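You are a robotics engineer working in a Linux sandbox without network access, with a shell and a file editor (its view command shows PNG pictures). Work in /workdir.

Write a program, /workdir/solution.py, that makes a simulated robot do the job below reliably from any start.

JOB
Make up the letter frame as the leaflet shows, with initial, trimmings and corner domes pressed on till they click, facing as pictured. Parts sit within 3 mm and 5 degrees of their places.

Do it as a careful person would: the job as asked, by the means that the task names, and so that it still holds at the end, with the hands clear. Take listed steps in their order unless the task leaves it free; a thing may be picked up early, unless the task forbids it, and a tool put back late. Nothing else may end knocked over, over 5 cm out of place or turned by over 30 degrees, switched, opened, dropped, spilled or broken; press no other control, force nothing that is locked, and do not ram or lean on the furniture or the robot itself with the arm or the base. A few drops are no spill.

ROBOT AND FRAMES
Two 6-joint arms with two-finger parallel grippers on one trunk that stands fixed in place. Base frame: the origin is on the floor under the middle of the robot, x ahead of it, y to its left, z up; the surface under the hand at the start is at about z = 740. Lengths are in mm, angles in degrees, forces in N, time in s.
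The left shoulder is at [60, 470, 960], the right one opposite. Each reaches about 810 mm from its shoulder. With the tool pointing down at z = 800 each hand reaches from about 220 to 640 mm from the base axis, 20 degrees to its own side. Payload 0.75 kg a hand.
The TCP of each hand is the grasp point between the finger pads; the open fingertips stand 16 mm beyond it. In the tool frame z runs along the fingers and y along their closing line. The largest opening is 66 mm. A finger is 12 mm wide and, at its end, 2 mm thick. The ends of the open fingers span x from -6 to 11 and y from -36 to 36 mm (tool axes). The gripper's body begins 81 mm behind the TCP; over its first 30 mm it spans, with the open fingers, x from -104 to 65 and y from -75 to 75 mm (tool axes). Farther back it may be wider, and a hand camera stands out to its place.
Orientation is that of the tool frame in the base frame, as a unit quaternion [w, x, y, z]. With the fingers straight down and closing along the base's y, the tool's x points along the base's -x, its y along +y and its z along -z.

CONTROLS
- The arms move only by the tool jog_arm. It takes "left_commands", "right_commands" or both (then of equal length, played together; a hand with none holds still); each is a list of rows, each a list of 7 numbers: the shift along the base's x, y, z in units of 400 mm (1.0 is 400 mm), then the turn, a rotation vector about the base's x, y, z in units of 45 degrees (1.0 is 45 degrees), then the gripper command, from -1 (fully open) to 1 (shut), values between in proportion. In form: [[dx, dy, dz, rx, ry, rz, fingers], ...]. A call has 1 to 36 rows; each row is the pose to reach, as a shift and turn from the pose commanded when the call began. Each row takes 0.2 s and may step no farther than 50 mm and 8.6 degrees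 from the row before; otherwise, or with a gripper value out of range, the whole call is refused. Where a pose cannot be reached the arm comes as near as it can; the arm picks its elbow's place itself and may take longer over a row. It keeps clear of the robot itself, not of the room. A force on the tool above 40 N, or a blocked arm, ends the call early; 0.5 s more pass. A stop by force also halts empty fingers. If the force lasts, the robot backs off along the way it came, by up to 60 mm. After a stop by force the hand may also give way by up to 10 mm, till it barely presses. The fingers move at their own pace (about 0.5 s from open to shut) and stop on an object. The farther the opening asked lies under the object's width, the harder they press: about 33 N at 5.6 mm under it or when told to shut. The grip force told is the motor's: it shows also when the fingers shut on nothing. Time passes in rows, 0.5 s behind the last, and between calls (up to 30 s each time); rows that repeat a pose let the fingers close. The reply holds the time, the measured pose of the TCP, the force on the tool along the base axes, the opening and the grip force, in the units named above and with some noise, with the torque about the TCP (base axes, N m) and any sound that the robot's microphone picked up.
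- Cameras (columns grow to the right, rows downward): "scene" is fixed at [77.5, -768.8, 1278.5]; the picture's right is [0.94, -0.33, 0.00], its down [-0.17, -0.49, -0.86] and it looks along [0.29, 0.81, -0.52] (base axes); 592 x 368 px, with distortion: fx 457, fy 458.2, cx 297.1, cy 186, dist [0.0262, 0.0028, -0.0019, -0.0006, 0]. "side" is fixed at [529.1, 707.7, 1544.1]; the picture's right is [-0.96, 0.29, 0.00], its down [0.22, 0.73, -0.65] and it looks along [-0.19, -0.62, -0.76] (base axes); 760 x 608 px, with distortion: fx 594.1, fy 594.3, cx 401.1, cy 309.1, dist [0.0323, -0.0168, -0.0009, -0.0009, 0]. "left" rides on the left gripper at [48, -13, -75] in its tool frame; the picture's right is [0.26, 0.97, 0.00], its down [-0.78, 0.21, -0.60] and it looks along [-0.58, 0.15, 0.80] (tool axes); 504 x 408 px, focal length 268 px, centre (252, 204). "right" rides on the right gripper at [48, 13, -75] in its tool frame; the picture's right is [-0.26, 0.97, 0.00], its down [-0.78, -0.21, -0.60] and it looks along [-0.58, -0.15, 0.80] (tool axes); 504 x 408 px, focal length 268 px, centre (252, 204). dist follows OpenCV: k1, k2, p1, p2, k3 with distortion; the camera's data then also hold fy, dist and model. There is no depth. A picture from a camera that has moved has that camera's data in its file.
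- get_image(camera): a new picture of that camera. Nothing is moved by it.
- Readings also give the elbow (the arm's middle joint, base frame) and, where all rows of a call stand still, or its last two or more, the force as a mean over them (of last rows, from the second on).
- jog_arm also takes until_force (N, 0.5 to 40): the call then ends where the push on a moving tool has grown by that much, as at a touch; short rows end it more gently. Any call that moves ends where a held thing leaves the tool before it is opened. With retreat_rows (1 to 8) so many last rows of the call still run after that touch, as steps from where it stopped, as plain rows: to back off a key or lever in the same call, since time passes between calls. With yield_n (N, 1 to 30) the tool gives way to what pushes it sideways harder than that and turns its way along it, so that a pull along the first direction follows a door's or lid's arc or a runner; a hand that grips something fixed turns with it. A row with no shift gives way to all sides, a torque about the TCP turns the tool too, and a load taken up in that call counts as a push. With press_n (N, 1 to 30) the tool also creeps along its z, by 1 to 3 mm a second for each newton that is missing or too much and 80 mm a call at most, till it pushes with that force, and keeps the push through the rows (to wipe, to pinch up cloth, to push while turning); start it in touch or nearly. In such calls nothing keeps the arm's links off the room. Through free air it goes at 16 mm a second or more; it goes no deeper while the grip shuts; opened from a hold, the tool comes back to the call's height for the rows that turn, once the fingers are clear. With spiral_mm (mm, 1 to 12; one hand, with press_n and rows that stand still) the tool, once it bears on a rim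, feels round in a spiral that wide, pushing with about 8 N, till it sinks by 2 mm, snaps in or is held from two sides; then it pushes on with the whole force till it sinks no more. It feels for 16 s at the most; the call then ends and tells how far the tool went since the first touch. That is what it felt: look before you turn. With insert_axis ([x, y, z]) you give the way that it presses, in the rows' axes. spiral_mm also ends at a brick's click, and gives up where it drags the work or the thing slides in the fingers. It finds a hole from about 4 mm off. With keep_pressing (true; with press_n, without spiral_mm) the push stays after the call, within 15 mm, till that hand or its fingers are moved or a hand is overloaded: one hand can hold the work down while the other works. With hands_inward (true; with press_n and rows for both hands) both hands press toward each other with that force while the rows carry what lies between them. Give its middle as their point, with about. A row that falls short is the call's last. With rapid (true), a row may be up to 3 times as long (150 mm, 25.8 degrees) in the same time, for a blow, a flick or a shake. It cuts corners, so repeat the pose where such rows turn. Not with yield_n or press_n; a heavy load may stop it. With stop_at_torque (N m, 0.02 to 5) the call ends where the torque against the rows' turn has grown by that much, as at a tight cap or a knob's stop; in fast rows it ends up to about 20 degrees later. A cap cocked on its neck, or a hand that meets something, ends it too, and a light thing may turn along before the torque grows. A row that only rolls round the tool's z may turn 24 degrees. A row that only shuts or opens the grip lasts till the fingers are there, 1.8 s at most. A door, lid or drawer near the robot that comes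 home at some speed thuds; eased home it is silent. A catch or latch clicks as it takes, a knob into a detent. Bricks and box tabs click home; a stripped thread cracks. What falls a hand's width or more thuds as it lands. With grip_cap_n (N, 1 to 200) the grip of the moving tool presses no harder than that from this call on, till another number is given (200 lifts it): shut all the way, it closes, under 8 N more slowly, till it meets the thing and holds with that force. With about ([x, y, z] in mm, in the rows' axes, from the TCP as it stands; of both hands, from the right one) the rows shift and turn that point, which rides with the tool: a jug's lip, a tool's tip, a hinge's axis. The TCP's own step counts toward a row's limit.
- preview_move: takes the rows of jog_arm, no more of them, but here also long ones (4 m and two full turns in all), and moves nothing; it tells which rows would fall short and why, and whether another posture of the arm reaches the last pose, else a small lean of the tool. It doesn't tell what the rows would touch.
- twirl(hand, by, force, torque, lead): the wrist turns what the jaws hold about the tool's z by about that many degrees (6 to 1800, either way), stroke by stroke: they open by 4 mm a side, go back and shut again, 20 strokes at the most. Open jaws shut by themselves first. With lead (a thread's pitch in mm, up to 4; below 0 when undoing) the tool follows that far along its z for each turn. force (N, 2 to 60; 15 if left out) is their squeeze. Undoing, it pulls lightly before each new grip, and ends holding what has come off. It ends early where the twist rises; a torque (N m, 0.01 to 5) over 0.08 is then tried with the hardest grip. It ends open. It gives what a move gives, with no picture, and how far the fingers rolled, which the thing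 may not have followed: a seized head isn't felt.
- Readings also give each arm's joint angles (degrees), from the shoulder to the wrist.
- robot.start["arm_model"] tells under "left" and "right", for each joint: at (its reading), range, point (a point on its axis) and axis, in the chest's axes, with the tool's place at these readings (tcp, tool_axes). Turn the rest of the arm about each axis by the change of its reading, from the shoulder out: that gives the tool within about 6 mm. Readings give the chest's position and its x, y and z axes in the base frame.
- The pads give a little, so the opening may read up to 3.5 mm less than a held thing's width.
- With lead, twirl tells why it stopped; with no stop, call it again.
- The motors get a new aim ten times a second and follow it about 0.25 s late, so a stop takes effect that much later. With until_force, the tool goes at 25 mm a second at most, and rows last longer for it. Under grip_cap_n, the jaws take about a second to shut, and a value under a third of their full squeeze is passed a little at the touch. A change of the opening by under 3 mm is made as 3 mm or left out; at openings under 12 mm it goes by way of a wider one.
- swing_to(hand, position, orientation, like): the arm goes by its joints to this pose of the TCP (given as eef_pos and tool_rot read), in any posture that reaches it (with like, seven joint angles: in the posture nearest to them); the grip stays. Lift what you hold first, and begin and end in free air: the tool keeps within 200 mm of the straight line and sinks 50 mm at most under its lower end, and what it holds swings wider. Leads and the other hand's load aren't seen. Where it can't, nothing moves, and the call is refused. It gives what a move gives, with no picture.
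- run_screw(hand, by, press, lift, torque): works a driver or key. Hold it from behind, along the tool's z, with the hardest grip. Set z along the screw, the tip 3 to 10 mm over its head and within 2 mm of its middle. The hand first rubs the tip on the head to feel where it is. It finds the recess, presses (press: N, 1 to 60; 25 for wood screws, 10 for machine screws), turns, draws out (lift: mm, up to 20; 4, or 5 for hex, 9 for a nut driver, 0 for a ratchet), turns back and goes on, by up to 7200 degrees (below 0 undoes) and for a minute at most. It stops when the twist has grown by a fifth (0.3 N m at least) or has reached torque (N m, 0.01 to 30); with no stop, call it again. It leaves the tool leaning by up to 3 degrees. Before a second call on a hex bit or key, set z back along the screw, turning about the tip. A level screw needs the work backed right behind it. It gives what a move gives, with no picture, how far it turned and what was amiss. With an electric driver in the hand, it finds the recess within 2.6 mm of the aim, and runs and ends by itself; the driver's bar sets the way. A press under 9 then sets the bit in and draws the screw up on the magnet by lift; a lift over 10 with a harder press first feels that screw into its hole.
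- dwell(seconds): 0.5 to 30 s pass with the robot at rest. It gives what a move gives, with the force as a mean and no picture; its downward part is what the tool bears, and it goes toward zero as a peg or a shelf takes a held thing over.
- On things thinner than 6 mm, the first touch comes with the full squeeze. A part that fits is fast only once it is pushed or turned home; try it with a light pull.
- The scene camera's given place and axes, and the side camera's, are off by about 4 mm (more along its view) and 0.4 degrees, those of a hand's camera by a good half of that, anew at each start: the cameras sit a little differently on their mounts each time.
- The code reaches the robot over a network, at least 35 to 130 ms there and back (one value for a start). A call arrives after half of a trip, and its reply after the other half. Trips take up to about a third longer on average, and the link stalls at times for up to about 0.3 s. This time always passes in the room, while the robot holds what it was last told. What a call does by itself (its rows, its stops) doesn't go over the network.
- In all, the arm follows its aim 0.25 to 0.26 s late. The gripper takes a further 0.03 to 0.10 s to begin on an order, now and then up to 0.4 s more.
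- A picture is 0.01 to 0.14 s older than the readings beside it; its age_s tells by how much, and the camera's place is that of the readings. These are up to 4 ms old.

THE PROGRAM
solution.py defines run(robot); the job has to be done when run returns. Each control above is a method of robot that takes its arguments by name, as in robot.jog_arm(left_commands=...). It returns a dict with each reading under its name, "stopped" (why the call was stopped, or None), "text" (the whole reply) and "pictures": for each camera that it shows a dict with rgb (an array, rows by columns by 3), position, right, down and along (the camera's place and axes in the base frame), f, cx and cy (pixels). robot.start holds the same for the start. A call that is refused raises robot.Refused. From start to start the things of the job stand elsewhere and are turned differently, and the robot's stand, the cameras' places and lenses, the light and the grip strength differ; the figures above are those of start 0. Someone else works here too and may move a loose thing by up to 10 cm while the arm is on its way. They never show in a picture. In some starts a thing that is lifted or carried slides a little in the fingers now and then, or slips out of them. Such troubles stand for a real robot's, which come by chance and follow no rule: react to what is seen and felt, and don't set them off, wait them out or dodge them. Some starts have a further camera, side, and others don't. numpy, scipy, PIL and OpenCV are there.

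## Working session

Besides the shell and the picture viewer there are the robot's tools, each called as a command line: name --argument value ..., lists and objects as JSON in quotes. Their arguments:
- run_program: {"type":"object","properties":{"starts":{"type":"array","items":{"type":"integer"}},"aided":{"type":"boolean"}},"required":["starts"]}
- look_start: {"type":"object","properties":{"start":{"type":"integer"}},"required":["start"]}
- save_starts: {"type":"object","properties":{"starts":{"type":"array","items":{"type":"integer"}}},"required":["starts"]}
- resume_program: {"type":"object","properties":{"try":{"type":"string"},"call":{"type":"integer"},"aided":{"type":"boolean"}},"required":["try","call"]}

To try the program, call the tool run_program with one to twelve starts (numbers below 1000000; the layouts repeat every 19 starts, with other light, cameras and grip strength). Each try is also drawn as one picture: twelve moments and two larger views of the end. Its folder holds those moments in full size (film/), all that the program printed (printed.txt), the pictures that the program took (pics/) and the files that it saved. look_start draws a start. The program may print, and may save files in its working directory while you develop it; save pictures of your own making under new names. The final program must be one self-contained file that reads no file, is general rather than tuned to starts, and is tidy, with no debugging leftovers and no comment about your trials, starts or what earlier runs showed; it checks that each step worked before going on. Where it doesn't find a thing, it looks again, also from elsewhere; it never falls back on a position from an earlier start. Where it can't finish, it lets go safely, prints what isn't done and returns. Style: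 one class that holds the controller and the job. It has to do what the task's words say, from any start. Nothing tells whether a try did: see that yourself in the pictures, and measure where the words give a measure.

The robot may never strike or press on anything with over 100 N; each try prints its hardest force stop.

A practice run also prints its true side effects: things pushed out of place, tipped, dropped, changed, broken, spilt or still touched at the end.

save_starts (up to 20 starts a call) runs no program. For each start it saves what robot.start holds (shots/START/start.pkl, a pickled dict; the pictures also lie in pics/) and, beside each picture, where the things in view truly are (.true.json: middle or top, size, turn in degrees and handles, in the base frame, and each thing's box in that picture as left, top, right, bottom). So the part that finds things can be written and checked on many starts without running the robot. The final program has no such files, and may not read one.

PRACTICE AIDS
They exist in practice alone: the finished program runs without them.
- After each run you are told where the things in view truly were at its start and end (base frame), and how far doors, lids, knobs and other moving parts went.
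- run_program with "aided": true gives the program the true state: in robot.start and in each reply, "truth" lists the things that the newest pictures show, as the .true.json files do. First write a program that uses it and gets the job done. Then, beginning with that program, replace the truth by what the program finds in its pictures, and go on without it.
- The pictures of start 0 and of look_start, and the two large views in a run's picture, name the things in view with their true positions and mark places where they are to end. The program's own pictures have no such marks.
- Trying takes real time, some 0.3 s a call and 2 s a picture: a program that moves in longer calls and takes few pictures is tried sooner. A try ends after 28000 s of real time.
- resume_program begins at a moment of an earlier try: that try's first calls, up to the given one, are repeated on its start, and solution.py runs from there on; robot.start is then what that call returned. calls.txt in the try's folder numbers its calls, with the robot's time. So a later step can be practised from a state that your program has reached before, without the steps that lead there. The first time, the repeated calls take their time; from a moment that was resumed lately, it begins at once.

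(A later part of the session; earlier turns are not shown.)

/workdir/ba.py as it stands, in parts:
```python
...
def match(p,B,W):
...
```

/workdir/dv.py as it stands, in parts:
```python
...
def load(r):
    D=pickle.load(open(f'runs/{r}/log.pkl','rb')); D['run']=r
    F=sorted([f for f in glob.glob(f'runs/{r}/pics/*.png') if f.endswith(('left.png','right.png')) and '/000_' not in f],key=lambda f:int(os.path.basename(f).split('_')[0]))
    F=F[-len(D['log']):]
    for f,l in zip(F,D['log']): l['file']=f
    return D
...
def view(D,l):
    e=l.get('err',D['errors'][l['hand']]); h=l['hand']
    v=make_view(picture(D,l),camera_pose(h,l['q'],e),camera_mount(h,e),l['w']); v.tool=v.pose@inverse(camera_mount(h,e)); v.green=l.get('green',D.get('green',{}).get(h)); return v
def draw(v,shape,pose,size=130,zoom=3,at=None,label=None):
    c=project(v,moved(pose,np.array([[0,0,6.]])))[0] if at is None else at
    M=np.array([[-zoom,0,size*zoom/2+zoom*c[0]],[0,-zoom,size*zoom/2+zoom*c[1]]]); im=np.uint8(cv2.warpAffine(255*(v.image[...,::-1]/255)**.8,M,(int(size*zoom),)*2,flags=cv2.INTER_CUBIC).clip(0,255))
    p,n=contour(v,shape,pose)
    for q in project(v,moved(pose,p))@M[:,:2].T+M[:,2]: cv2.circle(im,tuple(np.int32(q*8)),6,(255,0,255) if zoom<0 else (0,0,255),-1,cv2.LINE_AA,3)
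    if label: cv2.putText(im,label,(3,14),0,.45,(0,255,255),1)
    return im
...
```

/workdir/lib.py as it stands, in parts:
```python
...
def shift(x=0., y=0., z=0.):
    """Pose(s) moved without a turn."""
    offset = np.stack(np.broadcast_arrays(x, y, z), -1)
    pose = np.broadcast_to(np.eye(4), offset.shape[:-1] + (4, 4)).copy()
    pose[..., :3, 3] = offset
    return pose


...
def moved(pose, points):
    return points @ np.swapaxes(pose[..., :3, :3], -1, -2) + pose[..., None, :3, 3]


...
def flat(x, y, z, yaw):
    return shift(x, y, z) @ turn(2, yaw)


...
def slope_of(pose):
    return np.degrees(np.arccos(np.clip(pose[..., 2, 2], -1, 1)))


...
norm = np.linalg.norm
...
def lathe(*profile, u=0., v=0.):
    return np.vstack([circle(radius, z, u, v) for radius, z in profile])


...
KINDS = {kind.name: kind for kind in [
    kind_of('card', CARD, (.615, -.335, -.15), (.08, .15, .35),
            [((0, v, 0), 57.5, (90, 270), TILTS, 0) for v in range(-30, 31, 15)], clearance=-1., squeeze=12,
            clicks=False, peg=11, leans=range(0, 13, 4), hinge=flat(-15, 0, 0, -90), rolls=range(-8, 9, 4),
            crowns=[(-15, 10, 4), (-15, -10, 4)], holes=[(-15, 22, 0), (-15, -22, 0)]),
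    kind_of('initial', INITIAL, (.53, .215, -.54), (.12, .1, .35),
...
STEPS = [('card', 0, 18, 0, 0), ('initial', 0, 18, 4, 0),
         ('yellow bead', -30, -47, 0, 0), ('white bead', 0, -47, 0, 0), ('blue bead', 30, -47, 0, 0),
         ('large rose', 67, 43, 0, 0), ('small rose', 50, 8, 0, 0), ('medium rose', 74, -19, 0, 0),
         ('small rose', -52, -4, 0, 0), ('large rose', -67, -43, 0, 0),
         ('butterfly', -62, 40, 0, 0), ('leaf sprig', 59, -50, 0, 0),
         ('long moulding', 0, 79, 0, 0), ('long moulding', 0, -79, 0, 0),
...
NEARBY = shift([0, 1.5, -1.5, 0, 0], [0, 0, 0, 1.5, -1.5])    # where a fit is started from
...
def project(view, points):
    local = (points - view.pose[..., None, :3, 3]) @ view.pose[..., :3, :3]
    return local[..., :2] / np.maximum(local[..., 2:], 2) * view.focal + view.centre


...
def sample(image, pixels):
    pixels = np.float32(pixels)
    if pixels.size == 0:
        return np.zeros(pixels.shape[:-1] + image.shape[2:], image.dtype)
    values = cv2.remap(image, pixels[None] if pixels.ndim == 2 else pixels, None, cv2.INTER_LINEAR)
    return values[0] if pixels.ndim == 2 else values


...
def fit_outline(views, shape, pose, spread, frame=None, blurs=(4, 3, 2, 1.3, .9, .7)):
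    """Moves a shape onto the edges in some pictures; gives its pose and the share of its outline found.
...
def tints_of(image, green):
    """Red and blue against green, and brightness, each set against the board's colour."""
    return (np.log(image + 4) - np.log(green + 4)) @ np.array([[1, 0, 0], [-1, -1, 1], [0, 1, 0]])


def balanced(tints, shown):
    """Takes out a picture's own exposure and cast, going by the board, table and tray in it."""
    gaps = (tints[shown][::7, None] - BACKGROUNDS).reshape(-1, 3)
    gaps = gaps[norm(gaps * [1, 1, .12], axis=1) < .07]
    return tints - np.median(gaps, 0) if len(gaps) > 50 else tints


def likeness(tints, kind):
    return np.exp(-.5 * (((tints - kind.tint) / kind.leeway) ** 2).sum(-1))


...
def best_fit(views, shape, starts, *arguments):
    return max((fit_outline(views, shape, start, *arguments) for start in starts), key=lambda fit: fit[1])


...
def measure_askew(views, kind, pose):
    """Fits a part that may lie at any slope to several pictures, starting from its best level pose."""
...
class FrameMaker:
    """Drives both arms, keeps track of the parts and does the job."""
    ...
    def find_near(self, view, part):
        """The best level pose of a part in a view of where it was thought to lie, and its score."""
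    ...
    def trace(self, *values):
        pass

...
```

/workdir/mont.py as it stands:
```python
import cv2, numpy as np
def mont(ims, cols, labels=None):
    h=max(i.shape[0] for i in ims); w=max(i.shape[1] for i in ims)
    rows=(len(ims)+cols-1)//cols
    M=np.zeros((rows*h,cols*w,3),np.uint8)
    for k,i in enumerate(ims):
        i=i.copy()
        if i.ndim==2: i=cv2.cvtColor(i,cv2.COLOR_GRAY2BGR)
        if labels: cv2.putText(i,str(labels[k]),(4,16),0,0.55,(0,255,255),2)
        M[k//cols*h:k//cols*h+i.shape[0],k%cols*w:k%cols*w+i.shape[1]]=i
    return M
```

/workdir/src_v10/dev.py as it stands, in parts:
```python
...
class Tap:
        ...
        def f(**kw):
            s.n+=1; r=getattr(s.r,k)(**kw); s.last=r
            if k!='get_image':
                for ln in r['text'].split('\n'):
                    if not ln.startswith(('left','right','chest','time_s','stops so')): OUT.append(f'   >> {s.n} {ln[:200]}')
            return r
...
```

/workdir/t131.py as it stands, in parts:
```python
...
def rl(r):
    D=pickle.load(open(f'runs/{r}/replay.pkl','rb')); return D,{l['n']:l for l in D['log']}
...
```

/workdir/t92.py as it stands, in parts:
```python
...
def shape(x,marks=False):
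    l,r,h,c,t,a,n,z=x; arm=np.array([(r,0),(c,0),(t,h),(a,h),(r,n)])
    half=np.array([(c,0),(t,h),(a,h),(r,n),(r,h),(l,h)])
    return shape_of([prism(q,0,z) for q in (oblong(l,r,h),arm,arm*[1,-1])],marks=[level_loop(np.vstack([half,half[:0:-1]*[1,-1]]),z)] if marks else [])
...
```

```bash
cd /workdir; cat dv.py; time python3 t131.py; cat resume2.py | sed -n 1,60p
```

```text
from lib import *
import pickle,sys,glob,time,os
from mont import mont
np.set_printoptions(precision=2,suppress=True,linewidth=220)
def load(r):
    D=pickle.load(open(f'runs/{r}/log.pkl','rb')); D['run']=r
    F=sorted([f for f in glob.glob(f'runs/{r}/pics/*.png') if f.endswith(('left.png','right.png')) and '/000_' not in f],key=lambda f:int(os.path.basename(f).split('_')[0]))
    F=F[-len(D['log']):]
    for f,l in zip(F,D['log']): l['file']=f
    return D
def picture(D,l):
    return dict(rgb=cv2.imread(l['file'])[...,::-1],f=267.5,cx=252.,cy=204.)
def view(D,l):
    e=l.get('err',D['errors'][l['hand']]); h=l['hand']
    v=make_view(picture(D,l),camera_pose(h,l['q'],e),camera_mount(h,e),l['w']); v.tool=v.pose@inverse(camera_mount(h,e)); v.green=l.get('green',D.get('green',{}).get(h)); return v
def draw(v,shape,pose,size=130,zoom=3,at=None,label=None):
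    c=project(v,moved(pose,np.array([[0,0,6.]])))[0] if at is None else at
    M=np.array([[-zoom,0,size*zoom/2+zoom*c[0]],[0,-zoom,size*zoom/2+zoom*c[1]]]); im=np.uint8(cv2.warpAffine(255*(v.image[...,::-1]/255)**.8,M,(int(size*zoom),)*2,flags=cv2.INTER_CUBIC).clip(0,255))
    p,n=contour(v,shape,pose)
    for q in project(v,moved(pose,p))@M[:,:2].T+M[:,2]: cv2.circle(im,tuple(np.int32(q*8)),6,(255,0,255) if zoom<0 else (0,0,255),-1,cv2.LINE_AA,3)
    if label: cv2.putText(im,label,(3,14),0,.45,(0,255,255),1)
    return im
DATA=['013_start104','014_start107','014_start106','014_start100','014_start116']

def greens(D):
    D['green']={}; P=moved(D['board'],level_loop(list(product(range(-90,91,15),range(-70,71,14))),0))
    for h in HANDS:
        C=[]
        for l in D['log']:
            if l['tag']=='cal' and l['hand']==h:
                v=view(D,l); px=project(v,P); C.append(sample(v.image,px)[sample(v.clear,px)>0])
        D['green'][h]=np.median(np.vstack(C),0)

def recal(D):
    b=FrameMaker.__new__(FrameMaker); b.errors=dict(D['errors']); b.board=D['board']; b.sightings=list(D['sight']); b.fingertips={}
    for _ in range(2):
        for h in HANDS:
            V=[view(D,l) for l in D['log'] if l['hand']==h and l['tag'] in('cal','calibrate') and l['w']>65]
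            b.fingertips[h]=Record(pixels=fingertips_in(V,camera_mount(h,b.errors[h])),focal=267.5,centre=V[0].centre)
        b.adjust_calibration()
    D['old']=D['errors']; D['errors']=b.errors; D['board']=b.board
    for l in D['log']: l['old']=l.pop('err',None)
    return b
046_start383 (736, 740, 745) level 0.41 [ 3.25 -7.69  0.  ] askew 0.4 [ 8.2  -9.95 21.04] slope 131 yaw -170 lowest 2.4 upright 0.34 [np.float64(0.5), np.float64(0.48), np.float64(0.33)]
046_start383 (776, 780, 784) level 0.42 [ 3.52 -7.65  0.  ] askew 0.41 [-2.8  -1.96  6.69] slope 38 yaw -72 lowest 2.1 upright 0.28 [np.float64(0.53), np.float64(0.53), np.float64(0.52)]
046_start383 (816, 820, 824) level 0.44 [ 2.24 -7.43  0.  ] askew 0.44 [-0.89  0.38  5.21] slope 39 yaw -143 lowest 0.5 upright 0.3 [np.float64(0.61), np.float64(0.48), np.float64(0.61)]
046_start384 (744, 747, 751) level 0.26 [  5.13 -20.4    0.  ] askew 0.32 [ 12.38 -24.96   6.29] slope 87 yaw 33 lowest -7.2 upright 0.2 [np.float64(0.39), np.float64(0.38), np.float64(0.42)]
046_start384 (787, 790, 794) level 0.26 [  8.4  -20.31   0.  ] askew 0.33 [ 11.28 -25.34  13.39] slope 89 yaw 18 lowest -1.7 upright 0.23 [np.float64(0.41), np.float64(0.41), np.float64(0.44)]
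046_start384 (825, 828, 832) level 0.26 [  0.92 -14.73   0.  ] askew 0.38 [-1.68 -0.06  5.66] slope 83 yaw 16 lowest -9.5 upright 0.24 [np.float64(0.42), np.float64(0.44), np.float64(0.46)]
# resume2.py RUN:call:first:last ... : one dev program for several resumes, told apart by the time
import sys,pickle,os
SS={}
for a in sys.argv[1:]:
    if a.endswith('.py'): continue
    r,n,k,k2,*off=a.split(':'); n=int(n); off=int(off[0]) if off else 0
    D=pickle.load(open(f'runs/{r}/log.pkl','rb')); l=[x for x in D['log'] if x['n']>n][0]; l0=[x for x in D['log'] if x['n']<=n][-1]
    L=lambda a: None if a is None else a.tolist()
    t=[float(x.split()[1]) for x in open(f'runs/{r}/calls.txt') if x.split()[0]==str(n+off)][0]
    SS[t]=dict(errors={h:L(e) for h,e in D['errors'].items()},board=L(D['board']),tray=L(l['tray']),riser=L(l['riser']),parts=[(a,L(b),c) for a,b,c in l['parts']],
       green={x['hand']:L(x['green']) for x in D['log']},active=l0['hand'],k=(int(k),int(k2)))
    print(r,t,[(i,a) for i,(a,b,c) in enumerate(l['parts']) if not c][:3])
code=f'''SS={SS!r}
def run(robot):
    b=Dev(robot); A=lambda a: None if a is None else np.array(a); S=SS[min(SS,key=lambda t:abs(t-robot.start['time_s']))]
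    try:
        b.errors={{h:A(e) for h,e in S['errors'].items()}}; b.board,b.tray,b.riser=A(S['board']),A(S['tray']),A(S['riser']); b.green={{h:A(g) for h,g in S['green'].items()}}
        b.right_limit=moved(b.tray,TRAY_RIM.solids[0])[:,1].min()-10; b.surveys=1; b.active=S['active']
        for p,(_,pose,done) in zip(b.parts,S['parts']): p.pose,p.done=A(pose),done
        for h in HANDS:
            b.swing(h,b.readings(h)+play_of_joints(h,b.readings(h))[0]); b.set_fingers(h,66); b.open_view[h]=b.look(h)
        extra(b)
        for name,*place in STEPS[slice(*S['k'])]: b.fit_part(name,flat(*place))
        b.closeups()
    except Exception as e: OUT.append(traceback.format_exc()); print('CRASH',str(e)[:100])
    finally: b.save(); print('calls',b.robot.n,'pictures',len(b.log),'cpu',round(time.process_time()))
'''
extra=open(sys.argv[-1]).read() if sys.argv[-1].endswith('.py') else 'def extra(b): pass\n'
open('src/e18.py','w').write(extra+code); os.system('./mk.sh e18.py')
real	0m17.246s
user	0m16.772s
sys	0m0.229s
```

View /workdir/v.png

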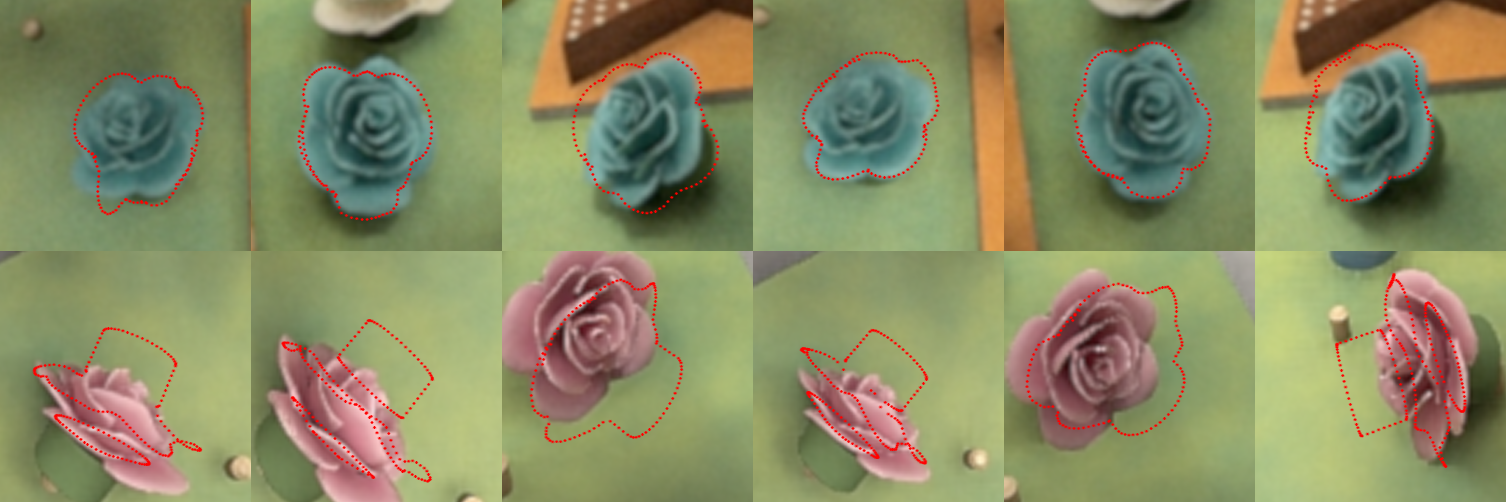

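```bash
cd /workdir; cat > t135.py <<'E'
from dv import *
import re
out=[]
for d in sorted(glob.glob('runs/0[2-4]*')):
    r=d[5:]
    if not os.path.exists(d+'/log.pkl') or not os.path.exists(d+'/trace.txt'): continue
    try: D=pickle.load(open(d+'/log.pkl','rb'))
    except Exception as e: continue
    L=D['log']; T=[x for x in open(d+'/trace.txt') if re.match(r'\d+ askew',x)]
    for t in T:
        n=int(t.split()[0]); i=[k for k,l in enumerate(L) if l['n']==n]
        if not i: continue
        i=i[0]; l=L[i]
        if l['name'] not in KINDS or KINDS[l['name']].size>60: continue
        if not all(x['tag']=='inspect' for x in L[i-2:i+1]): continue
        key=l['name'].split()[-1]; m=re.match(r'\d+ askew (\S+) \[(.*?)\] (\S+)',t); p=np.array(m[2].split(),float)
        tr=[x for x in l['truth'] or [] if key in x['name']]
        tr=min(tr,key=lambda x:norm(np.array(x['centre'])-p)) if tr else None
        out.append((r,i,l['name'],p,float(m[1]),float(m[3]),tr))
        print(r,i,l['name'],m[1],p,m[3],tr and (tr['centre'],tr['tilt']))
pickle.dump(out,open('askews.pkl','wb')); print(len(out))
E
python3 t135.py | tail -90 | cut -c1-130
```

```text
035_start191 242 white bead 0.06 [270.2 385.6 742.4] 38.71 None
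035_start191 253 white bead 0.12 [257.3 256.5 756.9] 127.63 None
035_start194 125 large rose 0.68 [333.4   7.3 739.5] 0.31 None
035_start195 110 small rose 0.66 [ 545.5 -478.4  742.4] 1.95 None
035_start198 65 yellow bead 0.02 [ 367.3 -340.   746.9] 73.50 None
035_start199 66 white bead 0.52 [ 485.9 -168.6  744.9] 3.21 None
035_start200 122 large rose 0.61 [273.4  46.  739.8] 0.26 None
035_start202 76 blue bead 0.59 [ 337.3 -320.   744.6] 3.13 None
035_start202 92 large rose 0.74 [ 417.3 -293.6  744.4] 0.02 None
035_start202 122 small rose 0.72 [ 475.8 -412.8  743.9] 0.55 None
035_start208 243 corner dome 0.00 [699.8  -9.4 740. ] 0.00 None
035_start208 254 corner dome 0.00 [701.  -16.5 740. ] 0.00 None
035_start208 265 corner dome 0.00 [698.9 -17.1 740. ] 0.00 None
035_start208 277 corner dome 0.00 [704.1 -17.2 740. ] 0.00 None
035_start208 289 corner dome 0.00 [705.6 -14.7 740. ] 0.00 None
035_start208 301 corner dome 0.00 [707.1 -14.2 740. ] 0.00 None
035_start208 313 corner dome 0.00 [702.1 -18.1 740. ] 0.00 None
035_start208 325 corner dome 0.00 [703.8 -15.3 740. ] 0.00 None
035_start208 336 corner dome 0.00 [703.2 -16.  740. ] 0.00 None
035_start208 348 corner dome 0.00 [707.  -16.6 740. ] 0.00 None
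035_start208 360 corner dome 0.00 [702.4 -15.9 740. ] 0.00 None
035_start208 371 corner dome 0.00 [699.8 -17.4 740. ] 0.00 None
035_start208 383 corner dome 0.00 [702.3 -18.4 740. ] 0.00 None
035_start208 395 corner dome 0.00 [703.1 -16.  740. ] 0.00 None
035_start208 407 corner dome 0.00 [705.2 -15.  740. ] 0.00 None
035_start208 419 corner dome 0.00 [699.1 -14.1 740. ] 0.00 None
035_start208 431 corner dome 0.00 [702.2 -15.9 740. ] 0.00 None
035_start208 443 corner dome 0.00 [705.6 -14.4 740. ] 0.00 None
035_start208 455 corner dome 0.00 [707.8 -16.3 740. ] 0.00 None
035_start208 466 corner dome 0.00 [700.8 -15.8 740. ] 0.00 None
035_start208 478 corner dome 0.00 [705.  -15.4 740. ] 0.00 None
035_start208 490 corner dome 0.00 [702.4 -17.9 740. ] 0.00 None
035_start208 502 corner dome 0.00 [706.9 -13.5 740. ] 0.00 None
035_start208 514 corner dome 0.00 [703.7 -15.9 740. ] 0.00 None
035_start208 526 corner dome 0.00 [704.  -17.3 740. ] 0.00 None
036_start191 97 large rose 0.77 [ 526.6 -131.6  745.1] 0.28 None
036_start191 246 corner dome 0.75 [572.4 167.8 765.4] 41.35 None
036_start191 255 corner dome 0.89 [291.4  -5.9 740.1] 0.53 None
036_start192 74 white bead 0.16 [298.7 494.7 746.9] 94.16 None
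036_start192 266 corner dome 0.62 [331.9   6.4 742.2] 4.82 None
036_start288 181 leaf sprig 0.69 [231.9  -2.4 740.4] 1.41 None
036_start288 268 corner dome 0.56 [ 306.  -305.1  756. ] 165.54 None
036_start288 271 corner dome 0.60 [ 305.9 -304.5  756.1] 169.06 None
036_start288 274 corner dome 0.66 [ 305.7 -305.3  756.2] 167.88 None
036_start288 277 corner dome 0.62 [ 305.7 -304.9  756. ] 168.08 None
036_start288 280 corner dome 0.67 [ 306.  -304.4  756.2] 167.43 None
036_start288 283 corner dome 0.66 [ 305.7 -305.5  756. ] 166.25 None
036_start288 286 corner dome 0.61 [ 306.  -304.2  756.2] 168.96 None
036_start288 289 corner dome 0.65 [ 305.8 -305.6  756. ] 164.41 None
036_start288 292 corner dome 0.65 [ 305.9 -304.4  755.9] 167.81 None
036_start296 190 leaf sprig 0.73 [402.8 -30.6 740.9] 0.73 None
036_start296 196 leaf sprig 0.67 [414.1 -42.9 745.6] 35.86 None
036_start296 205 leaf sprig 0.76 [414.7 -41.5 740.5] 0.13 None
036_start296 220 leaf sprig 0.76 [430.1 -41.7 740.6] 0.33 None
036_start296 239 leaf sprig 0.65 [515.7  -7.  748.6] 0.91 None
036_start296 246 leaf sprig 0.34 [532.3 -13.7 771.5] 154.24 None
036_start296 257 leaf sprig 0.32 [522.2 -36.3 758.8] 66.57 None
036_start296 268 leaf sprig 0.35 [519.7 -27.2 747.7] 33.77 None
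036_start296 442 corner dome 0.79 [ 543.8 -279.5  743.1] 4.48 None
036_start296 445 corner dome 0.79 [ 543.8 -279.6  743.2] 4.12 None
036_start296 448 corner dome 0.79 [ 543.5 -279.6  743.3] 2.54 None
036_start296 451 corner dome 0.80 [ 543.8 -279.7  742.9] 3.38 None
036_start296 454 corner dome 0.76 [ 543.6 -279.5  743.5] 3.04 None
036_start296 457 corner dome 0.77 [ 543.8 -279.5  743.1] 3.27 None
036_start296 460 corner dome 0.79 [ 543.7 -279.4  743.1] 2.79 None
036_start296 463 corner dome 0.77 [ 543.6 -279.7  742.9] 3.55 None
036_start296 466 corner dome 0.81 [ 543.4 -279.7  743.1] 1.54 None
036_start298 155 leaf sprig 0.51 [ 489.6 -219.   744.6] 1.18 None
040_start288 4 corner dome 0.60 [ 306.1 -304.6  756. ] 168.35 None
040_start288 13 corner dome 0.34 [289.   18.5 741.7] 45.98 None
040_start288 32 corner dome 0.77 [293.1  17.6 753.2] 172.51 None
040_start288 41 corner dome 0.88 [291.6  21.8 748.7] 92.50 None
040_start288 50 corner dome 0.80 [232.4  -7.2 740.4] 6.07 None
040_start288 69 corner dome 0.88 [232.2  -7.6 739.8] 1.52 None
040_start288 82 corner dome 0.88 [233.2  -6.  740.4] 2.09 None
040_start288 101 corner dome 0.89 [232.9  -5.2 740.1] 1.24 None
040_start288 120 corner dome 0.80 [234.9  -5.2 740.2] 2.37 None
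040_start288 133 corner dome 0.87 [234.6  -4.3 740.4] 2.61 None
041_start296 25 leaf sprig 0.66 [537.5 -49.1 752.5] 36.13 None
041_start296 34 leaf sprig 0.72 [391.5   6.8 740.9] 0.20 None
042_start201 9 leaf sprig 0.37 [ 679.6 -219.5  767. ] 171.64 None
042_start201 12 leaf sprig 0.74 [ 690.  -227.8  743.1] 1.28 None
042_start201 15 leaf sprig 0.77 [ 690.1 -228.   742.9] 0.87 None
042_start201 18 leaf sprig 0.75 [ 690.  -227.8  743. ] 0.80 None
042_start201 21 leaf sprig 0.74 [ 690.  -227.9  742.9] 0.82 None
042_start201 24 leaf sprig 0.77 [ 690. -228.  743.] 0.93 None
042_start201 27 leaf sprig 0.77 [ 689.9 -228.   743.1] 0.81 None
042_start201 30 leaf sprig 0.75 [ 689.9 -228.1  743. ] 0.87 None
042_start201 33 leaf sprig 0.78 [ 689.9 -227.9  743.1] 0.75 None
305
```

```bash
cd /workdir; cat > t136.py <<'E'
from dv import *
A=pickle.load(open('askews.pkl','rb'))
from collections import Counter
print(Counter(a[2] for a in A))
for k,a in enumerate(A):
    if ('rose' in a[2] or a[2] in('butterfly','leaf sprig')) and (a[5]>12 or a[4]<.5) and a[4]>.15: print(k,*a[:3],a[3],a[4],a[5])
E
python3 t136.py | cut -c1-110 | tail -70; diff -rq src src_v10
```

```text
Counter({'corner dome': 74, 'leaf sprig': 57, 'yellow bead': 52, 'large rose': 37, 'white bead': 29, 'butterfl
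6 022_start20 169 large rose [ 514.2 -203.   749.4] 0.4 55.67
45 022_start34 116 large rose [ 552.2 -266.8  750.8] 0.34 61.72
46 022_start34 126 large rose [ 556.5 -246.   768. ] 0.29 123.85
60 023_start51 86 leaf sprig [ 510.8 -214.   753.9] 0.36 118.33
61 023_start51 89 leaf sprig [ 510.6 -214.4  754.2] 0.4 114.92
62 023_start51 92 leaf sprig [ 507.2 -226.3  746.3] 0.41 51.81
63 023_start51 95 leaf sprig [ 511.2 -213.9  750.7] 0.43 93.24
64 023_start51 105 leaf sprig [ 511.5 -214.3  750.8] 0.42 90.99
65 023_start51 115 leaf sprig [ 511.6 -213.9  752.2] 0.5 103.26
66 023_start51 118 leaf sprig [ 511.6 -213.9  753. ] 0.56 106.81
67 023_start51 121 leaf sprig [ 511.4 -213.9  753. ] 0.58 106.64
68 023_start51 124 leaf sprig [ 511.4 -213.9  752.9] 0.53 106.51
69 023_start51 127 leaf sprig [ 511.9 -213.1  750.7] 0.4 95.72
70 023_start51 137 leaf sprig [ 512.1 -213.9  751.1] 0.44 96.51
77 025_start42 86 large rose [578.2  -3.8 752.8] 0.44 41.37
78 025_start42 97 large rose [ 599.8 -337.3  736.7] 0.3 21.82
79 025_start42 108 large rose [585.  -15.7 760.7] 0.36 93.17
80 025_start42 119 large rose [580.7 -19.1 759.8] 0.35 93.52
81 025_start42 130 large rose [ 325.2 -175.5  744.3] 0.25 55.58
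82 025_start42 141 large rose [ 551.  -121.8  741.2] 0.25 51.1
88 025_start43 179 large rose [ 441.5 -462.1  742.4] 0.43 7.32
89 025_start43 187 butterfly [ 602.4 -411.1  748.4] 0.31 65.55
112 025_start50 245 small rose [474.8 -69.  766.8] 0.69 171.98
114 025_start50 263 medium rose [ 471.5 -115.8  744.5] 0.41 17.42
115 025_start50 274 medium rose [ 471.2 -115.8  744.4] 0.39 17.25
116 025_start50 285 medium rose [ 471.1 -117.9  744.4] 0.39 2.77
117 025_start50 296 small rose [474.6 -69.1 766.8] 0.69 171.35
118 025_start50 303 large rose [453.1 -87.5 763.5] 0.28 70.33
119 025_start50 314 large rose [ 498.3 -438.   764.7] 0.26 170.62
120 025_start50 325 large rose [ 505.4 -220.4  745.7] 0.27 29.86
121 025_start50 336 large rose [ 511.7 -203.5  767.8] 0.25 126.35
122 025_start50 351 butterfly [529.  -53.6 764.6] 0.19 128.32
123 025_start50 362 butterfly [518.  -59.9 747.2] 0.18 45.59
124 025_start50 373 butterfly [527.5 -53.7 766.9] 0.19 129.59
125 025_start50 384 butterfly [517.6 -68.1 747.9] 0.17 46.72
128 025_start50 413 leaf sprig [242.9  -3.9 745.3] 0.79 36.43
132 025_start68 160 butterfly [444.3   2.1 745.6] 0.56 47.53
133 025_start68 167 leaf sprig [551.7 -68.5 759.6] 0.33 114.33
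134 025_start68 178 leaf sprig [548.4 -72.8 751.7] 0.35 64.32
135 025_start68 189 leaf sprig [560.5 -73.8 750.5] 0.4 51.92
136 025_start68 200 leaf sprig [561.1 -70.3 751.9] 0.32 11.2
137 025_start68 211 leaf sprig [565.7 -59.  758.9] 0.35 72.97
138 025_start68 223 leaf sprig [543.3 -66.9 758.3] 0.32 54.86
147 025_start70 231 large rose [ 498.9 -126.5  752. ] 0.31 34.82
148 025_start70 242 large rose [ 492.  -127.6  760. ] 0.45 7.72
149 025_start70 248 large rose [ 491.  -129.9  760. ] 0.48 2.27
150 025_start70 260 large rose [ 491.3 -130.6  759.5] 0.43 5.19
152 025_start70 280 butterfly [483.1  36.7 756.7] 0.21 37.32
153 025_start70 291 butterfly [509.4   4.2 750.9] 0.35 75.57
154 025_start70 302 butterfly [510.    3.7 750.4] 0.34 76.29
155 025_start70 313 butterfly [486.2   8.8 764. ] 0.32 86.68
159 029_start60 157 leaf sprig [379.2  12.9 749.1] 0.44 1.16
180 029_start87 173 butterfly [379.8  -5.7 746.3] 0.16 69.25
181 029_start87 184 butterfly [383.2 -17.3 745.3] 0.23 95.96
182 029_start87 195 butterfly [374.4 -15.5 742.9] 0.23 85.92
201 033_start125 161 butterfly [389.3 -25.6 739.8] 0.46 1.55
267 036_start296 196 leaf sprig [414.1 -42.9 745.6] 0.67 35.86
271 036_start296 246 leaf sprig [532.3 -13.7 771.5] 0.34 154.24
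272 036_start296 257 leaf sprig [522.2 -36.3 758.8] 0.32 66.57
273 036_start296 268 leaf sprig [519.7 -27.2 747.7] 0.35 33.77
294 041_start296 25 leaf sprig [537.5 -49.1 752.5] 0.66 36.13
296 042_start201 9 leaf sprig [ 679.6 -219.5  767. ] 0.37 171.64
Files src/e18.py and src_v10/e18.py differ
```

```bash
cd /workdir; cat > t137.py <<'E'
from dv import *
from t131 import rl
A=pickle.load(open('askews.pkl','rb'))
def cases():
    C=[]
    for r,step,sets in (('046_start383',6,[(736,740,745),(776,780,784),(816,820,824)]),('046_start384',7,[(744,747,751),(787,790,794),(825,828,832)])):
        D,L=rl(r); name,*pl=STEPS[step]; goal=D['board']@flat(*pl)
        for ns in sets:
            V=[view(D,L[n]) for n in ns]; C.append((r+str(ns[0]),KINDS[name],V,goal,D['board'],D['log'][0]['tray']))
    for k in (6,45,46,77,79,112,114,148,149,128,132,133,135,137,153,155,267,271,272,273,294,296):
        r,i,name,p,*_=A[k]; D=load(r); L=D['log']; V=[view(D,l) for l in L[i-2:i+1]]
        C.append((f'{k} {r}',KINDS[name],V,flat(p[0],p[1],748,0),L[i]['board'],L[i]['tray']))
    out=[]
    for tag,kind,V,goal,board,tray in C:
        b=FrameMaker.__new__(FrameMaker); b.board=board; b.tray=tray; b.riser=None; b.right_limit=-900; b.doubts=[]; b.parts=[]
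        p0,s0=b.find_near(V[0],Record(kind=kind,pose=goal)); out.append((tag,kind.name,V,p0,s0))
    return out
if __name__=='__main__':
    C=cases(); pickle.dump(C,open('cases.pkl','wb')); ims=[]
    for tag,name,V,p0,s0 in C:
        kind=KINDS[name]; t=time.time()
        pose,ag=measure_askew(V,kind,p0); st,up=best_fit(V,kind.shape,NEARBY@p0,[3,3,1.5,1,1,6])
        print(tag,name,'level %.2f askew %.2f up %.2f slope %.0f'%(s0,ag,up,slope_of(pose)),pose[:3,3],'%.1fs'%(time.time()-t))
        ims+=[draw(v,kind.shape,pose,110,1.5,label=tag[:14] if v is V[0] else None) for v in V]
    cv2.imwrite('v.png',mont(ims,9))
E
time python3 t137.py
```

```text
046_start383736 small rose level 0.41 askew 0.40 up 0.34 slope 131 [428.39  15.51 769.04] 2.1s
046_start383776 small rose level 0.42 askew 0.41 up 0.28 slope 38 [436.26  26.6  754.7 ] 2.1s
046_start383816 small rose level 0.44 askew 0.44 up 0.30 slope 39 [438.62  24.71 753.22] 2.2s
046_start384744 medium rose level 0.26 askew 0.32 up 0.20 slope 87 [488.18 -23.04 754.47] 2.3s
046_start384787 medium rose level 0.26 askew 0.33 up 0.23 slope 89 [487.81 -21.93 761.57] 2.3s
046_start384825 medium rose level 0.26 askew 0.38 up 0.24 slope 83 [513.28  -9.34 753.84] 2.3s
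6 022_start20 large rose level 0.27 askew 0.36 up 0.22 slope 64 [ 514.09 -202.74  748.98] 2.4s
45 022_start34 large rose level 0.33 askew 0.35 up 0.24 slope 60 [ 552.53 -267.29  749.85] 2.4s
46 022_start34 large rose level 0.29 askew 0.34 up 0.22 slope 55 [ 552.23 -266.99  750.59] 2.7s
77 025_start42 large rose level 0.44 askew 0.60 up 0.31 slope 30 [576.45  -4.98 752.32] 2.9s
79 025_start42 large rose level 0.44 askew 0.36 up 0.34 slope 173 [574.32  -9.83 776.84] 2.4s
112 025_start50 small rose level 0.57 askew 0.69 up 0.32 slope 172 [474.76 -68.97 766.79] 2.0s
114 025_start50 medium rose level 0.46 askew 0.41 up 0.39 slope 18 [ 471.51 -115.82  744.57] 2.2s
148 025_start70 large rose level 0.66 askew 0.51 up 0.29 slope 3 [ 491.3  -128.76  760.58] 2.2s
149 025_start70 large rose level 0.67 askew 0.49 up 0.25 slope 2 [ 490.87 -129.85  759.99] 2.2s
128 025_start50 leaf sprig level 0.42 askew 0.79 up 0.31 slope 36 [242.91  -3.95 745.35] 2.8s
132 025_start68 butterfly level 0.39 askew 0.56 up 0.30 slope 48 [444.34   2.07 745.62] 5.8s
133 025_start68 leaf sprig level 0.34 askew 0.34 up 0.30 slope 12 [563.36 -71.81 752.32] 2.8s
135 025_start68 leaf sprig level 0.37 askew 0.40 up 0.34 slope 52 [560.49 -73.8  750.53] 3.3s
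137 025_start68 leaf sprig level 0.35 askew 0.35 up 0.32 slope 77 [566.51 -58.4  759.59] 3.2s
153 025_start70 butterfly level 0.30 askew 0.34 up 0.29 slope 78 [509.55   4.18 751.28] 5.9s
155 025_start70 butterfly level 0.27 askew 0.32 up 0.23 slope 87 [486.21   8.54 764.39] 6.0s
267 036_start296 leaf sprig level 0.41 askew 0.68 up 0.29 slope 36 [414.09 -42.85 745.64] 2.8s
271 036_start296 leaf sprig level 0.59 askew 0.68 up 0.68 slope 3 [517.51  -6.36 749.06] 2.8s
272 036_start296 leaf sprig level 0.30 askew 0.33 up 0.27 slope 47 [520.01 -33.51 757.9 ] 3.2s
273 036_start296 leaf sprig level 0.63 askew 0.67 up 0.66 slope 3 [516.83  -7.02 749.06] 3.2s
294 041_start296 leaf sprig level 0.38 askew 0.66 up 0.36 slope 36 [537.51 -49.12 752.49] 2.8s
296 042_start201 leaf sprig level 0.77 askew 0.70 up 0.70 slope 1 [ 689.97 -228.1   742.98] 2.4s
real	1m42.079s
user	1m39.552s
sys	0m1.148s
```

View /workdir/v.png

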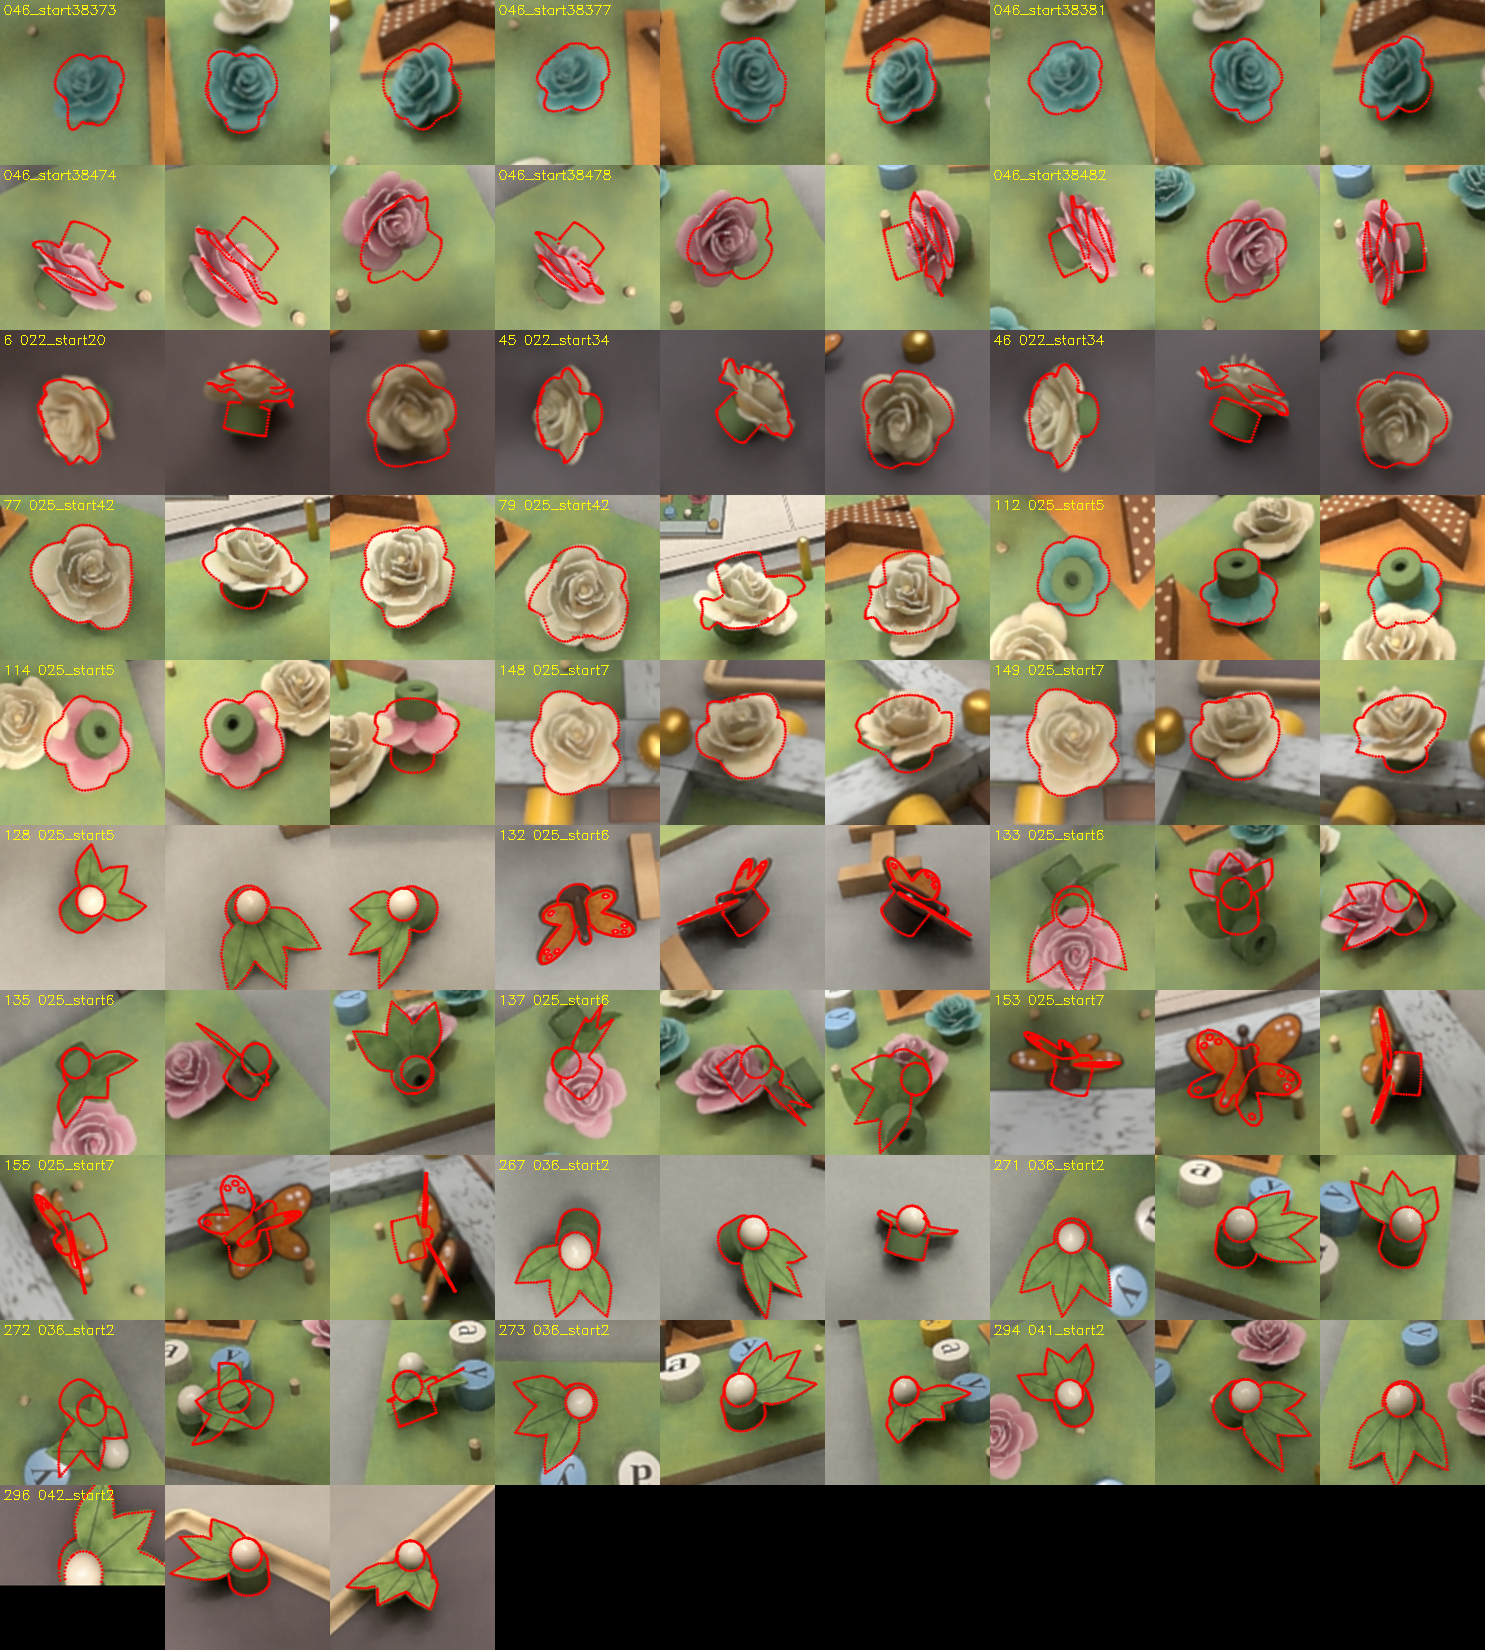

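```bash
cd /workdir; cat > t138.py <<'E'
from dv import *
C=pickle.load(open('cases.pkl','rb'))
N=int(sys.argv[1]); BODY=int(sys.argv[2]); sel=sys.argv[3] if len(sys.argv)>3 else None
if BODY:
    for n in ('small rose','medium rose','large rose'):
        s=KINDS[n].shape; r=norm(s.sheets[0][:,:2],axis=1).min()
        s.solids[1]=np.vstack([s.solids[1],lathe((7.5,8),(r-.5,10.5))])
TURNS=np.broadcast_to(np.eye(4),(4000,4,4)).copy(); TURNS[:,:3,:3]=Rotation.random(4000,0).as_matrix()
def colour_at(views,kind,points,blur):
    total=0
    for view in views:
        like=np.float32(np.minimum(2*likeness(balanced(tints_of(view.image,view.green),view.clear>0),kind),1))
        scale=view.focal/norm(view.pose[:3,3]-points.reshape(-1,3).mean(0))
        total=total+sample(cv2.GaussianBlur(like,(0,0),blur*scale),project(view,points))
    return total/len(views)
def starts_by_colour(views,kind,pose):
    face=np.vstack(kind.shape.sheets or kind.shape.solids); middle=face.mean(0)
    spots=pose[:3,3]+np.array(list(product(range(-30,31,2),range(-30,31,2),range(2,25,2))))
    centre=spots[colour_at(views,kind,spots,kind.size/5).argmax()]
    poses=shift(*centre)@TURNS@shift(*-middle)
    scores=colour_at(views,kind,moved(poses,middle+.9*(face-middle)),1.5).mean(1)
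    return poses[np.argsort(-scores)[:N]],middle,scores.max()
ims=[]
for tag,name,V,p0,s0 in C:
    if sel and sel not in name: continue
    kind=KINDS[name]; t=time.time()
    S,middle,cs=starts_by_colour(V,kind,p0); spread=[5,5,5]+[min(15,500/kind.size)]*3
    rough=sorted((fit_outline(V,kind.shape,s,spread,s@shift(*middle),(4,3,2)) for s in S),key=lambda f:-f[1])
    F=[fit_outline(V,kind.shape,f,spread) for f,_ in rough[:8]]; pose,ag=max(F,key=lambda f:f[1])
    st,up=best_fit(V,kind.shape,NEARBY@p0,[3,3,1.5,1,1,6])
    print(tag,name,'colour %.2f askew %.2f up %.2f slope %.0f'%(cs,ag,up,slope_of(pose)),pose[:3,3],np.array([f[1] for f in F]),'%.1fs'%(time.time()-t))
    ims+=[draw(v,kind.shape,pose,110,1.5,label=tag[:14] if v is V[0] else None) for v in V]
cv2.imwrite(f'v{BODY}.png',mont(ims,9))
E
export OMP_NUM_THREADS=1 OPENBLAS_NUM_THREADS=1; (python3 t138.py 150 0 rose > o0.txt &  python3 t138.py 150 1 > o1.txt; wait); cat o0.txt o1.txt
```

```text
046_start383736 small rose colour 0.75 askew 0.44 up 0.34 slope 141 [426.15  17.71 772.61] [0.44 0.44 0.32 0.28 0.3  0.4  0.32 0.33] 3.1s
046_start383776 small rose colour 0.75 askew 0.69 up 0.28 slope 35 [438.66  24.19 752.94] [0.49 0.35 0.69 0.35 0.33 0.41 0.37 0.42] 3.4s
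046_start383816 small rose colour 0.76 askew 0.42 up 0.30 slope 142 [426.23  17.57 772.55] [0.42 0.42 0.34 0.42 0.36 0.31 0.34 0.36] 2.6s
046_start384744 medium rose colour 0.77 askew 0.37 up 0.20 slope 85 [513.51 -10.01 755.97] [0.35 0.35 0.36 0.34 0.37 0.35 0.35 0.37] 3.2s
046_start384787 medium rose colour 0.68 askew 0.39 up 0.23 slope 79 [513.2   -9.76 758.76] [0.39 0.35 0.35 0.36 0.37 0.38 0.36 0.38] 3.3s
046_start384825 medium rose colour 0.71 askew 0.39 up 0.24 slope 94 [513.5  -10.08 759.68] [0.35 0.35 0.39 0.36 0.35 0.37 0.37 0.39] 3.5s
6 022_start20 large rose colour 0.65 askew 0.52 up 0.22 slope 55 [ 514.64 -203.23  749.84] [0.52 0.52 0.52 0.52 0.52 0.52 0.52 0.52] 3.3s
45 022_start34 large rose colour 0.82 askew 0.54 up 0.24 slope 56 [ 552.45 -266.85  749.87] [0.54 0.54 0.36 0.36 0.36 0.35 0.36 0.36] 4.0s
46 022_start34 large rose colour 0.62 askew 0.52 up 0.22 slope 56 [ 552.37 -266.61  750.29] [0.5  0.52 0.5  0.49 0.49 0.49 0.52 0.37] 3.2s
77 025_start42 large rose colour 0.69 askew 0.34 up 0.31 slope 153 [580.05 -11.83 774.15] [0.34 0.34 0.33 0.33 0.33 0.34 0.34 0.32] 3.1s
79 025_start42 large rose colour 0.68 askew 0.34 up 0.34 slope 144 [580.33 -15.69 773.46] [0.33 0.32 0.34 0.33 0.31 0.31 0.32 0.32] 3.5s
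112 025_start50 small rose colour 0.37 askew 0.31 up 0.32 slope 96 [469.12 -70.73 753.82] [0.28 0.25 0.28 0.27 0.26 0.26 0.31 0.26] 3.3s
114 025_start50 medium rose colour 0.46 askew 0.34 up 0.39 slope 154 [ 471.17 -124.75  766.23] [0.3  0.3  0.29 0.34 0.28 0.25 0.29 0.3 ] 2.9s
148 025_start70 large rose colour 0.69 askew 0.32 up 0.29 slope 123 [ 498.98 -121.14  777.67] [0.32 0.3  0.31 0.3  0.29 0.28 0.29 0.28] 3.0s
149 025_start70 large rose colour 0.65 askew 0.31 up 0.25 slope 127 [ 480.39 -129.16  778.2 ] [0.3  0.28 0.31 0.28 0.29 0.27 0.27 0.27] 3.7s
046_start383736 small rose colour 0.75 askew 0.44 up 0.33 slope 142 [426.23  17.7  772.78] [0.44 0.44 0.32 0.31 0.32 0.31 0.32 0.33] 2.9s
046_start383776 small rose colour 0.75 askew 0.68 up 0.30 slope 35 [438.67  24.19 752.96] [0.48 0.35 0.35 0.35 0.68 0.39 0.4  0.4 ] 3.0s
046_start383816 small rose colour 0.76 askew 0.42 up 0.30 slope 140 [425.56  17.63 772.44] [0.42 0.33 0.41 0.41 0.36 0.35 0.36 0.32] 2.8s
046_start384744 medium rose colour 0.77 askew 0.49 up 0.19 slope 70 [511.67 -10.34 757.78] [0.39 0.39 0.49 0.38 0.45 0.35 0.4  0.35] 3.0s
046_start384787 medium rose colour 0.68 askew 0.39 up 0.23 slope 103 [512.61 -10.16 762.59] [0.39 0.39 0.39 0.36 0.34 0.38 0.37 0.34] 3.2s
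046_start384825 medium rose colour 0.71 askew 0.35 up 0.24 slope 109 [512.46 -10.98 763.15] [0.33 0.32 0.34 0.31 0.35 0.35 0.33 0.35] 3.0s
6 022_start20 large rose colour 0.65 askew 0.51 up 0.22 slope 55 [ 514.88 -203.1   749.84] [0.51 0.51 0.51 0.51 0.51 0.51 0.51 0.5 ] 3.2s
45 022_start34 large rose colour 0.82 askew 0.55 up 0.25 slope 56 [ 552.46 -266.9   749.9 ] [0.55 0.55 0.54 0.55 0.55 0.44 0.34 0.44] 3.1s
46 022_start34 large rose colour 0.62 askew 0.59 up 0.22 slope 58 [ 552.48 -266.92  750.43] [0.59 0.59 0.59 0.59 0.59 0.59 0.37 0.38] 3.1s
77 025_start42 large rose colour 0.69 askew 0.35 up 0.31 slope 143 [581.24 -12.49 773.62] [0.34 0.35 0.33 0.34 0.34 0.34 0.33 0.34] 3.2s
79 025_start42 large rose colour 0.68 askew 0.35 up 0.34 slope 138 [581.15 -11.89 773.45] [0.34 0.33 0.35 0.32 0.33 0.33 0.34 0.31] 3.1s
112 025_start50 small rose colour 0.37 askew 0.32 up 0.32 slope 95 [468.21 -70.13 749.48] [0.28 0.32 0.29 0.27 0.27 0.31 0.32 0.24] 2.7s
114 025_start50 medium rose colour 0.46 askew 0.36 up 0.39 slope 131 [ 466.71 -129.48  760.33] [0.36 0.31 0.32 0.35 0.34 0.29 0.27 0.29] 2.8s
148 025_start70 large rose colour 0.69 askew 0.32 up 0.28 slope 56 [ 485.87 -141.19  768.63] [0.31 0.32 0.31 0.3  0.28 0.31 0.3  0.28] 3.1s
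149 025_start70 large rose colour 0.65 askew 0.30 up 0.26 slope 123 [ 479.7  -127.99  777.63] [0.29 0.3  0.29 0.28 0.28 0.28 0.29 0.29] 3.0s
128 025_start50 leaf sprig colour 0.84 askew 0.52 up 0.31 slope 130 [247.3  -19.78 763.03] [0.52 0.35 0.3  0.3  0.31 0.52 0.28 0.26] 3.8s
132 025_start68 butterfly colour 0.30 askew 0.56 up 0.30 slope 49 [444.2    2.11 745.99] [0.56 0.55 0.42 0.41 0.41 0.4  0.41 0.49] 7.6s
133 025_start68 leaf sprig colour 0.24 askew 0.24 up 0.30 slope 56 [575.2  -80.34 737.71] [0.21 0.19 0.19 0.24 0.19 0.24 0.2  0.22] 3.8s
135 025_start68 leaf sprig colour 0.40 askew 0.34 up 0.34 slope 86 [562.63 -86.95 755.62] [0.3  0.34 0.3  0.31 0.31 0.31 0.31 0.3 ] 3.8s
137 025_start68 leaf sprig colour 0.38 askew 0.58 up 0.32 slope 105 [562.81 -88.41 757.21] [0.4  0.58 0.36 0.26 0.26 0.25 0.29 0.25] 3.7s
153 025_start70 butterfly colour 0.39 askew 0.35 up 0.29 slope 86 [512.2    5.06 757.98] [0.33 0.33 0.35 0.34 0.33 0.33 0.3  0.33] 7.7s
155 025_start70 butterfly colour 0.43 askew 0.38 up 0.23 slope 81 [512.08   4.32 756.5 ] [0.38 0.33 0.34 0.33 0.36 0.34 0.33 0.33] 7.8s
267 036_start296 leaf sprig colour 0.57 askew 0.36 up 0.29 slope 128 [413.01 -59.58 763.01] [0.36 0.29 0.25 0.24 0.28 0.28 0.27 0.25] 3.9s
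271 036_start296 leaf sprig colour 0.79 askew 0.45 up 0.68 slope 159 [520.6   -8.59 772.64] [0.45 0.31 0.3  0.32 0.28 0.28 0.27 0.31] 3.7s
272 036_start296 leaf sprig colour 0.74 askew 0.44 up 0.27 slope 23 [517.37 -10.38 738.82] [0.43 0.43 0.44 0.43 0.44 0.43 0.43 0.42] 3.8s
273 036_start296 leaf sprig colour 0.68 askew 0.45 up 0.66 slope 25 [516.96 -10.39 739.35] [0.38 0.36 0.37 0.35 0.45 0.37 0.44 0.37] 3.7s
294 041_start296 leaf sprig colour 0.78 askew 0.36 up 0.36 slope 72 [539.58 -53.92 765.82] [0.36 0.36 0.32 0.3  0.29 0.27 0.29 0.28] 3.7s
296 042_start201 leaf sprig colour 0.70 askew 0.38 up 0.70 slope 23 [ 690.12 -224.02  736.44] [0.33 0.34 0.38 0.37 0.35 0.35 0.35 0.33] 3.7s
```

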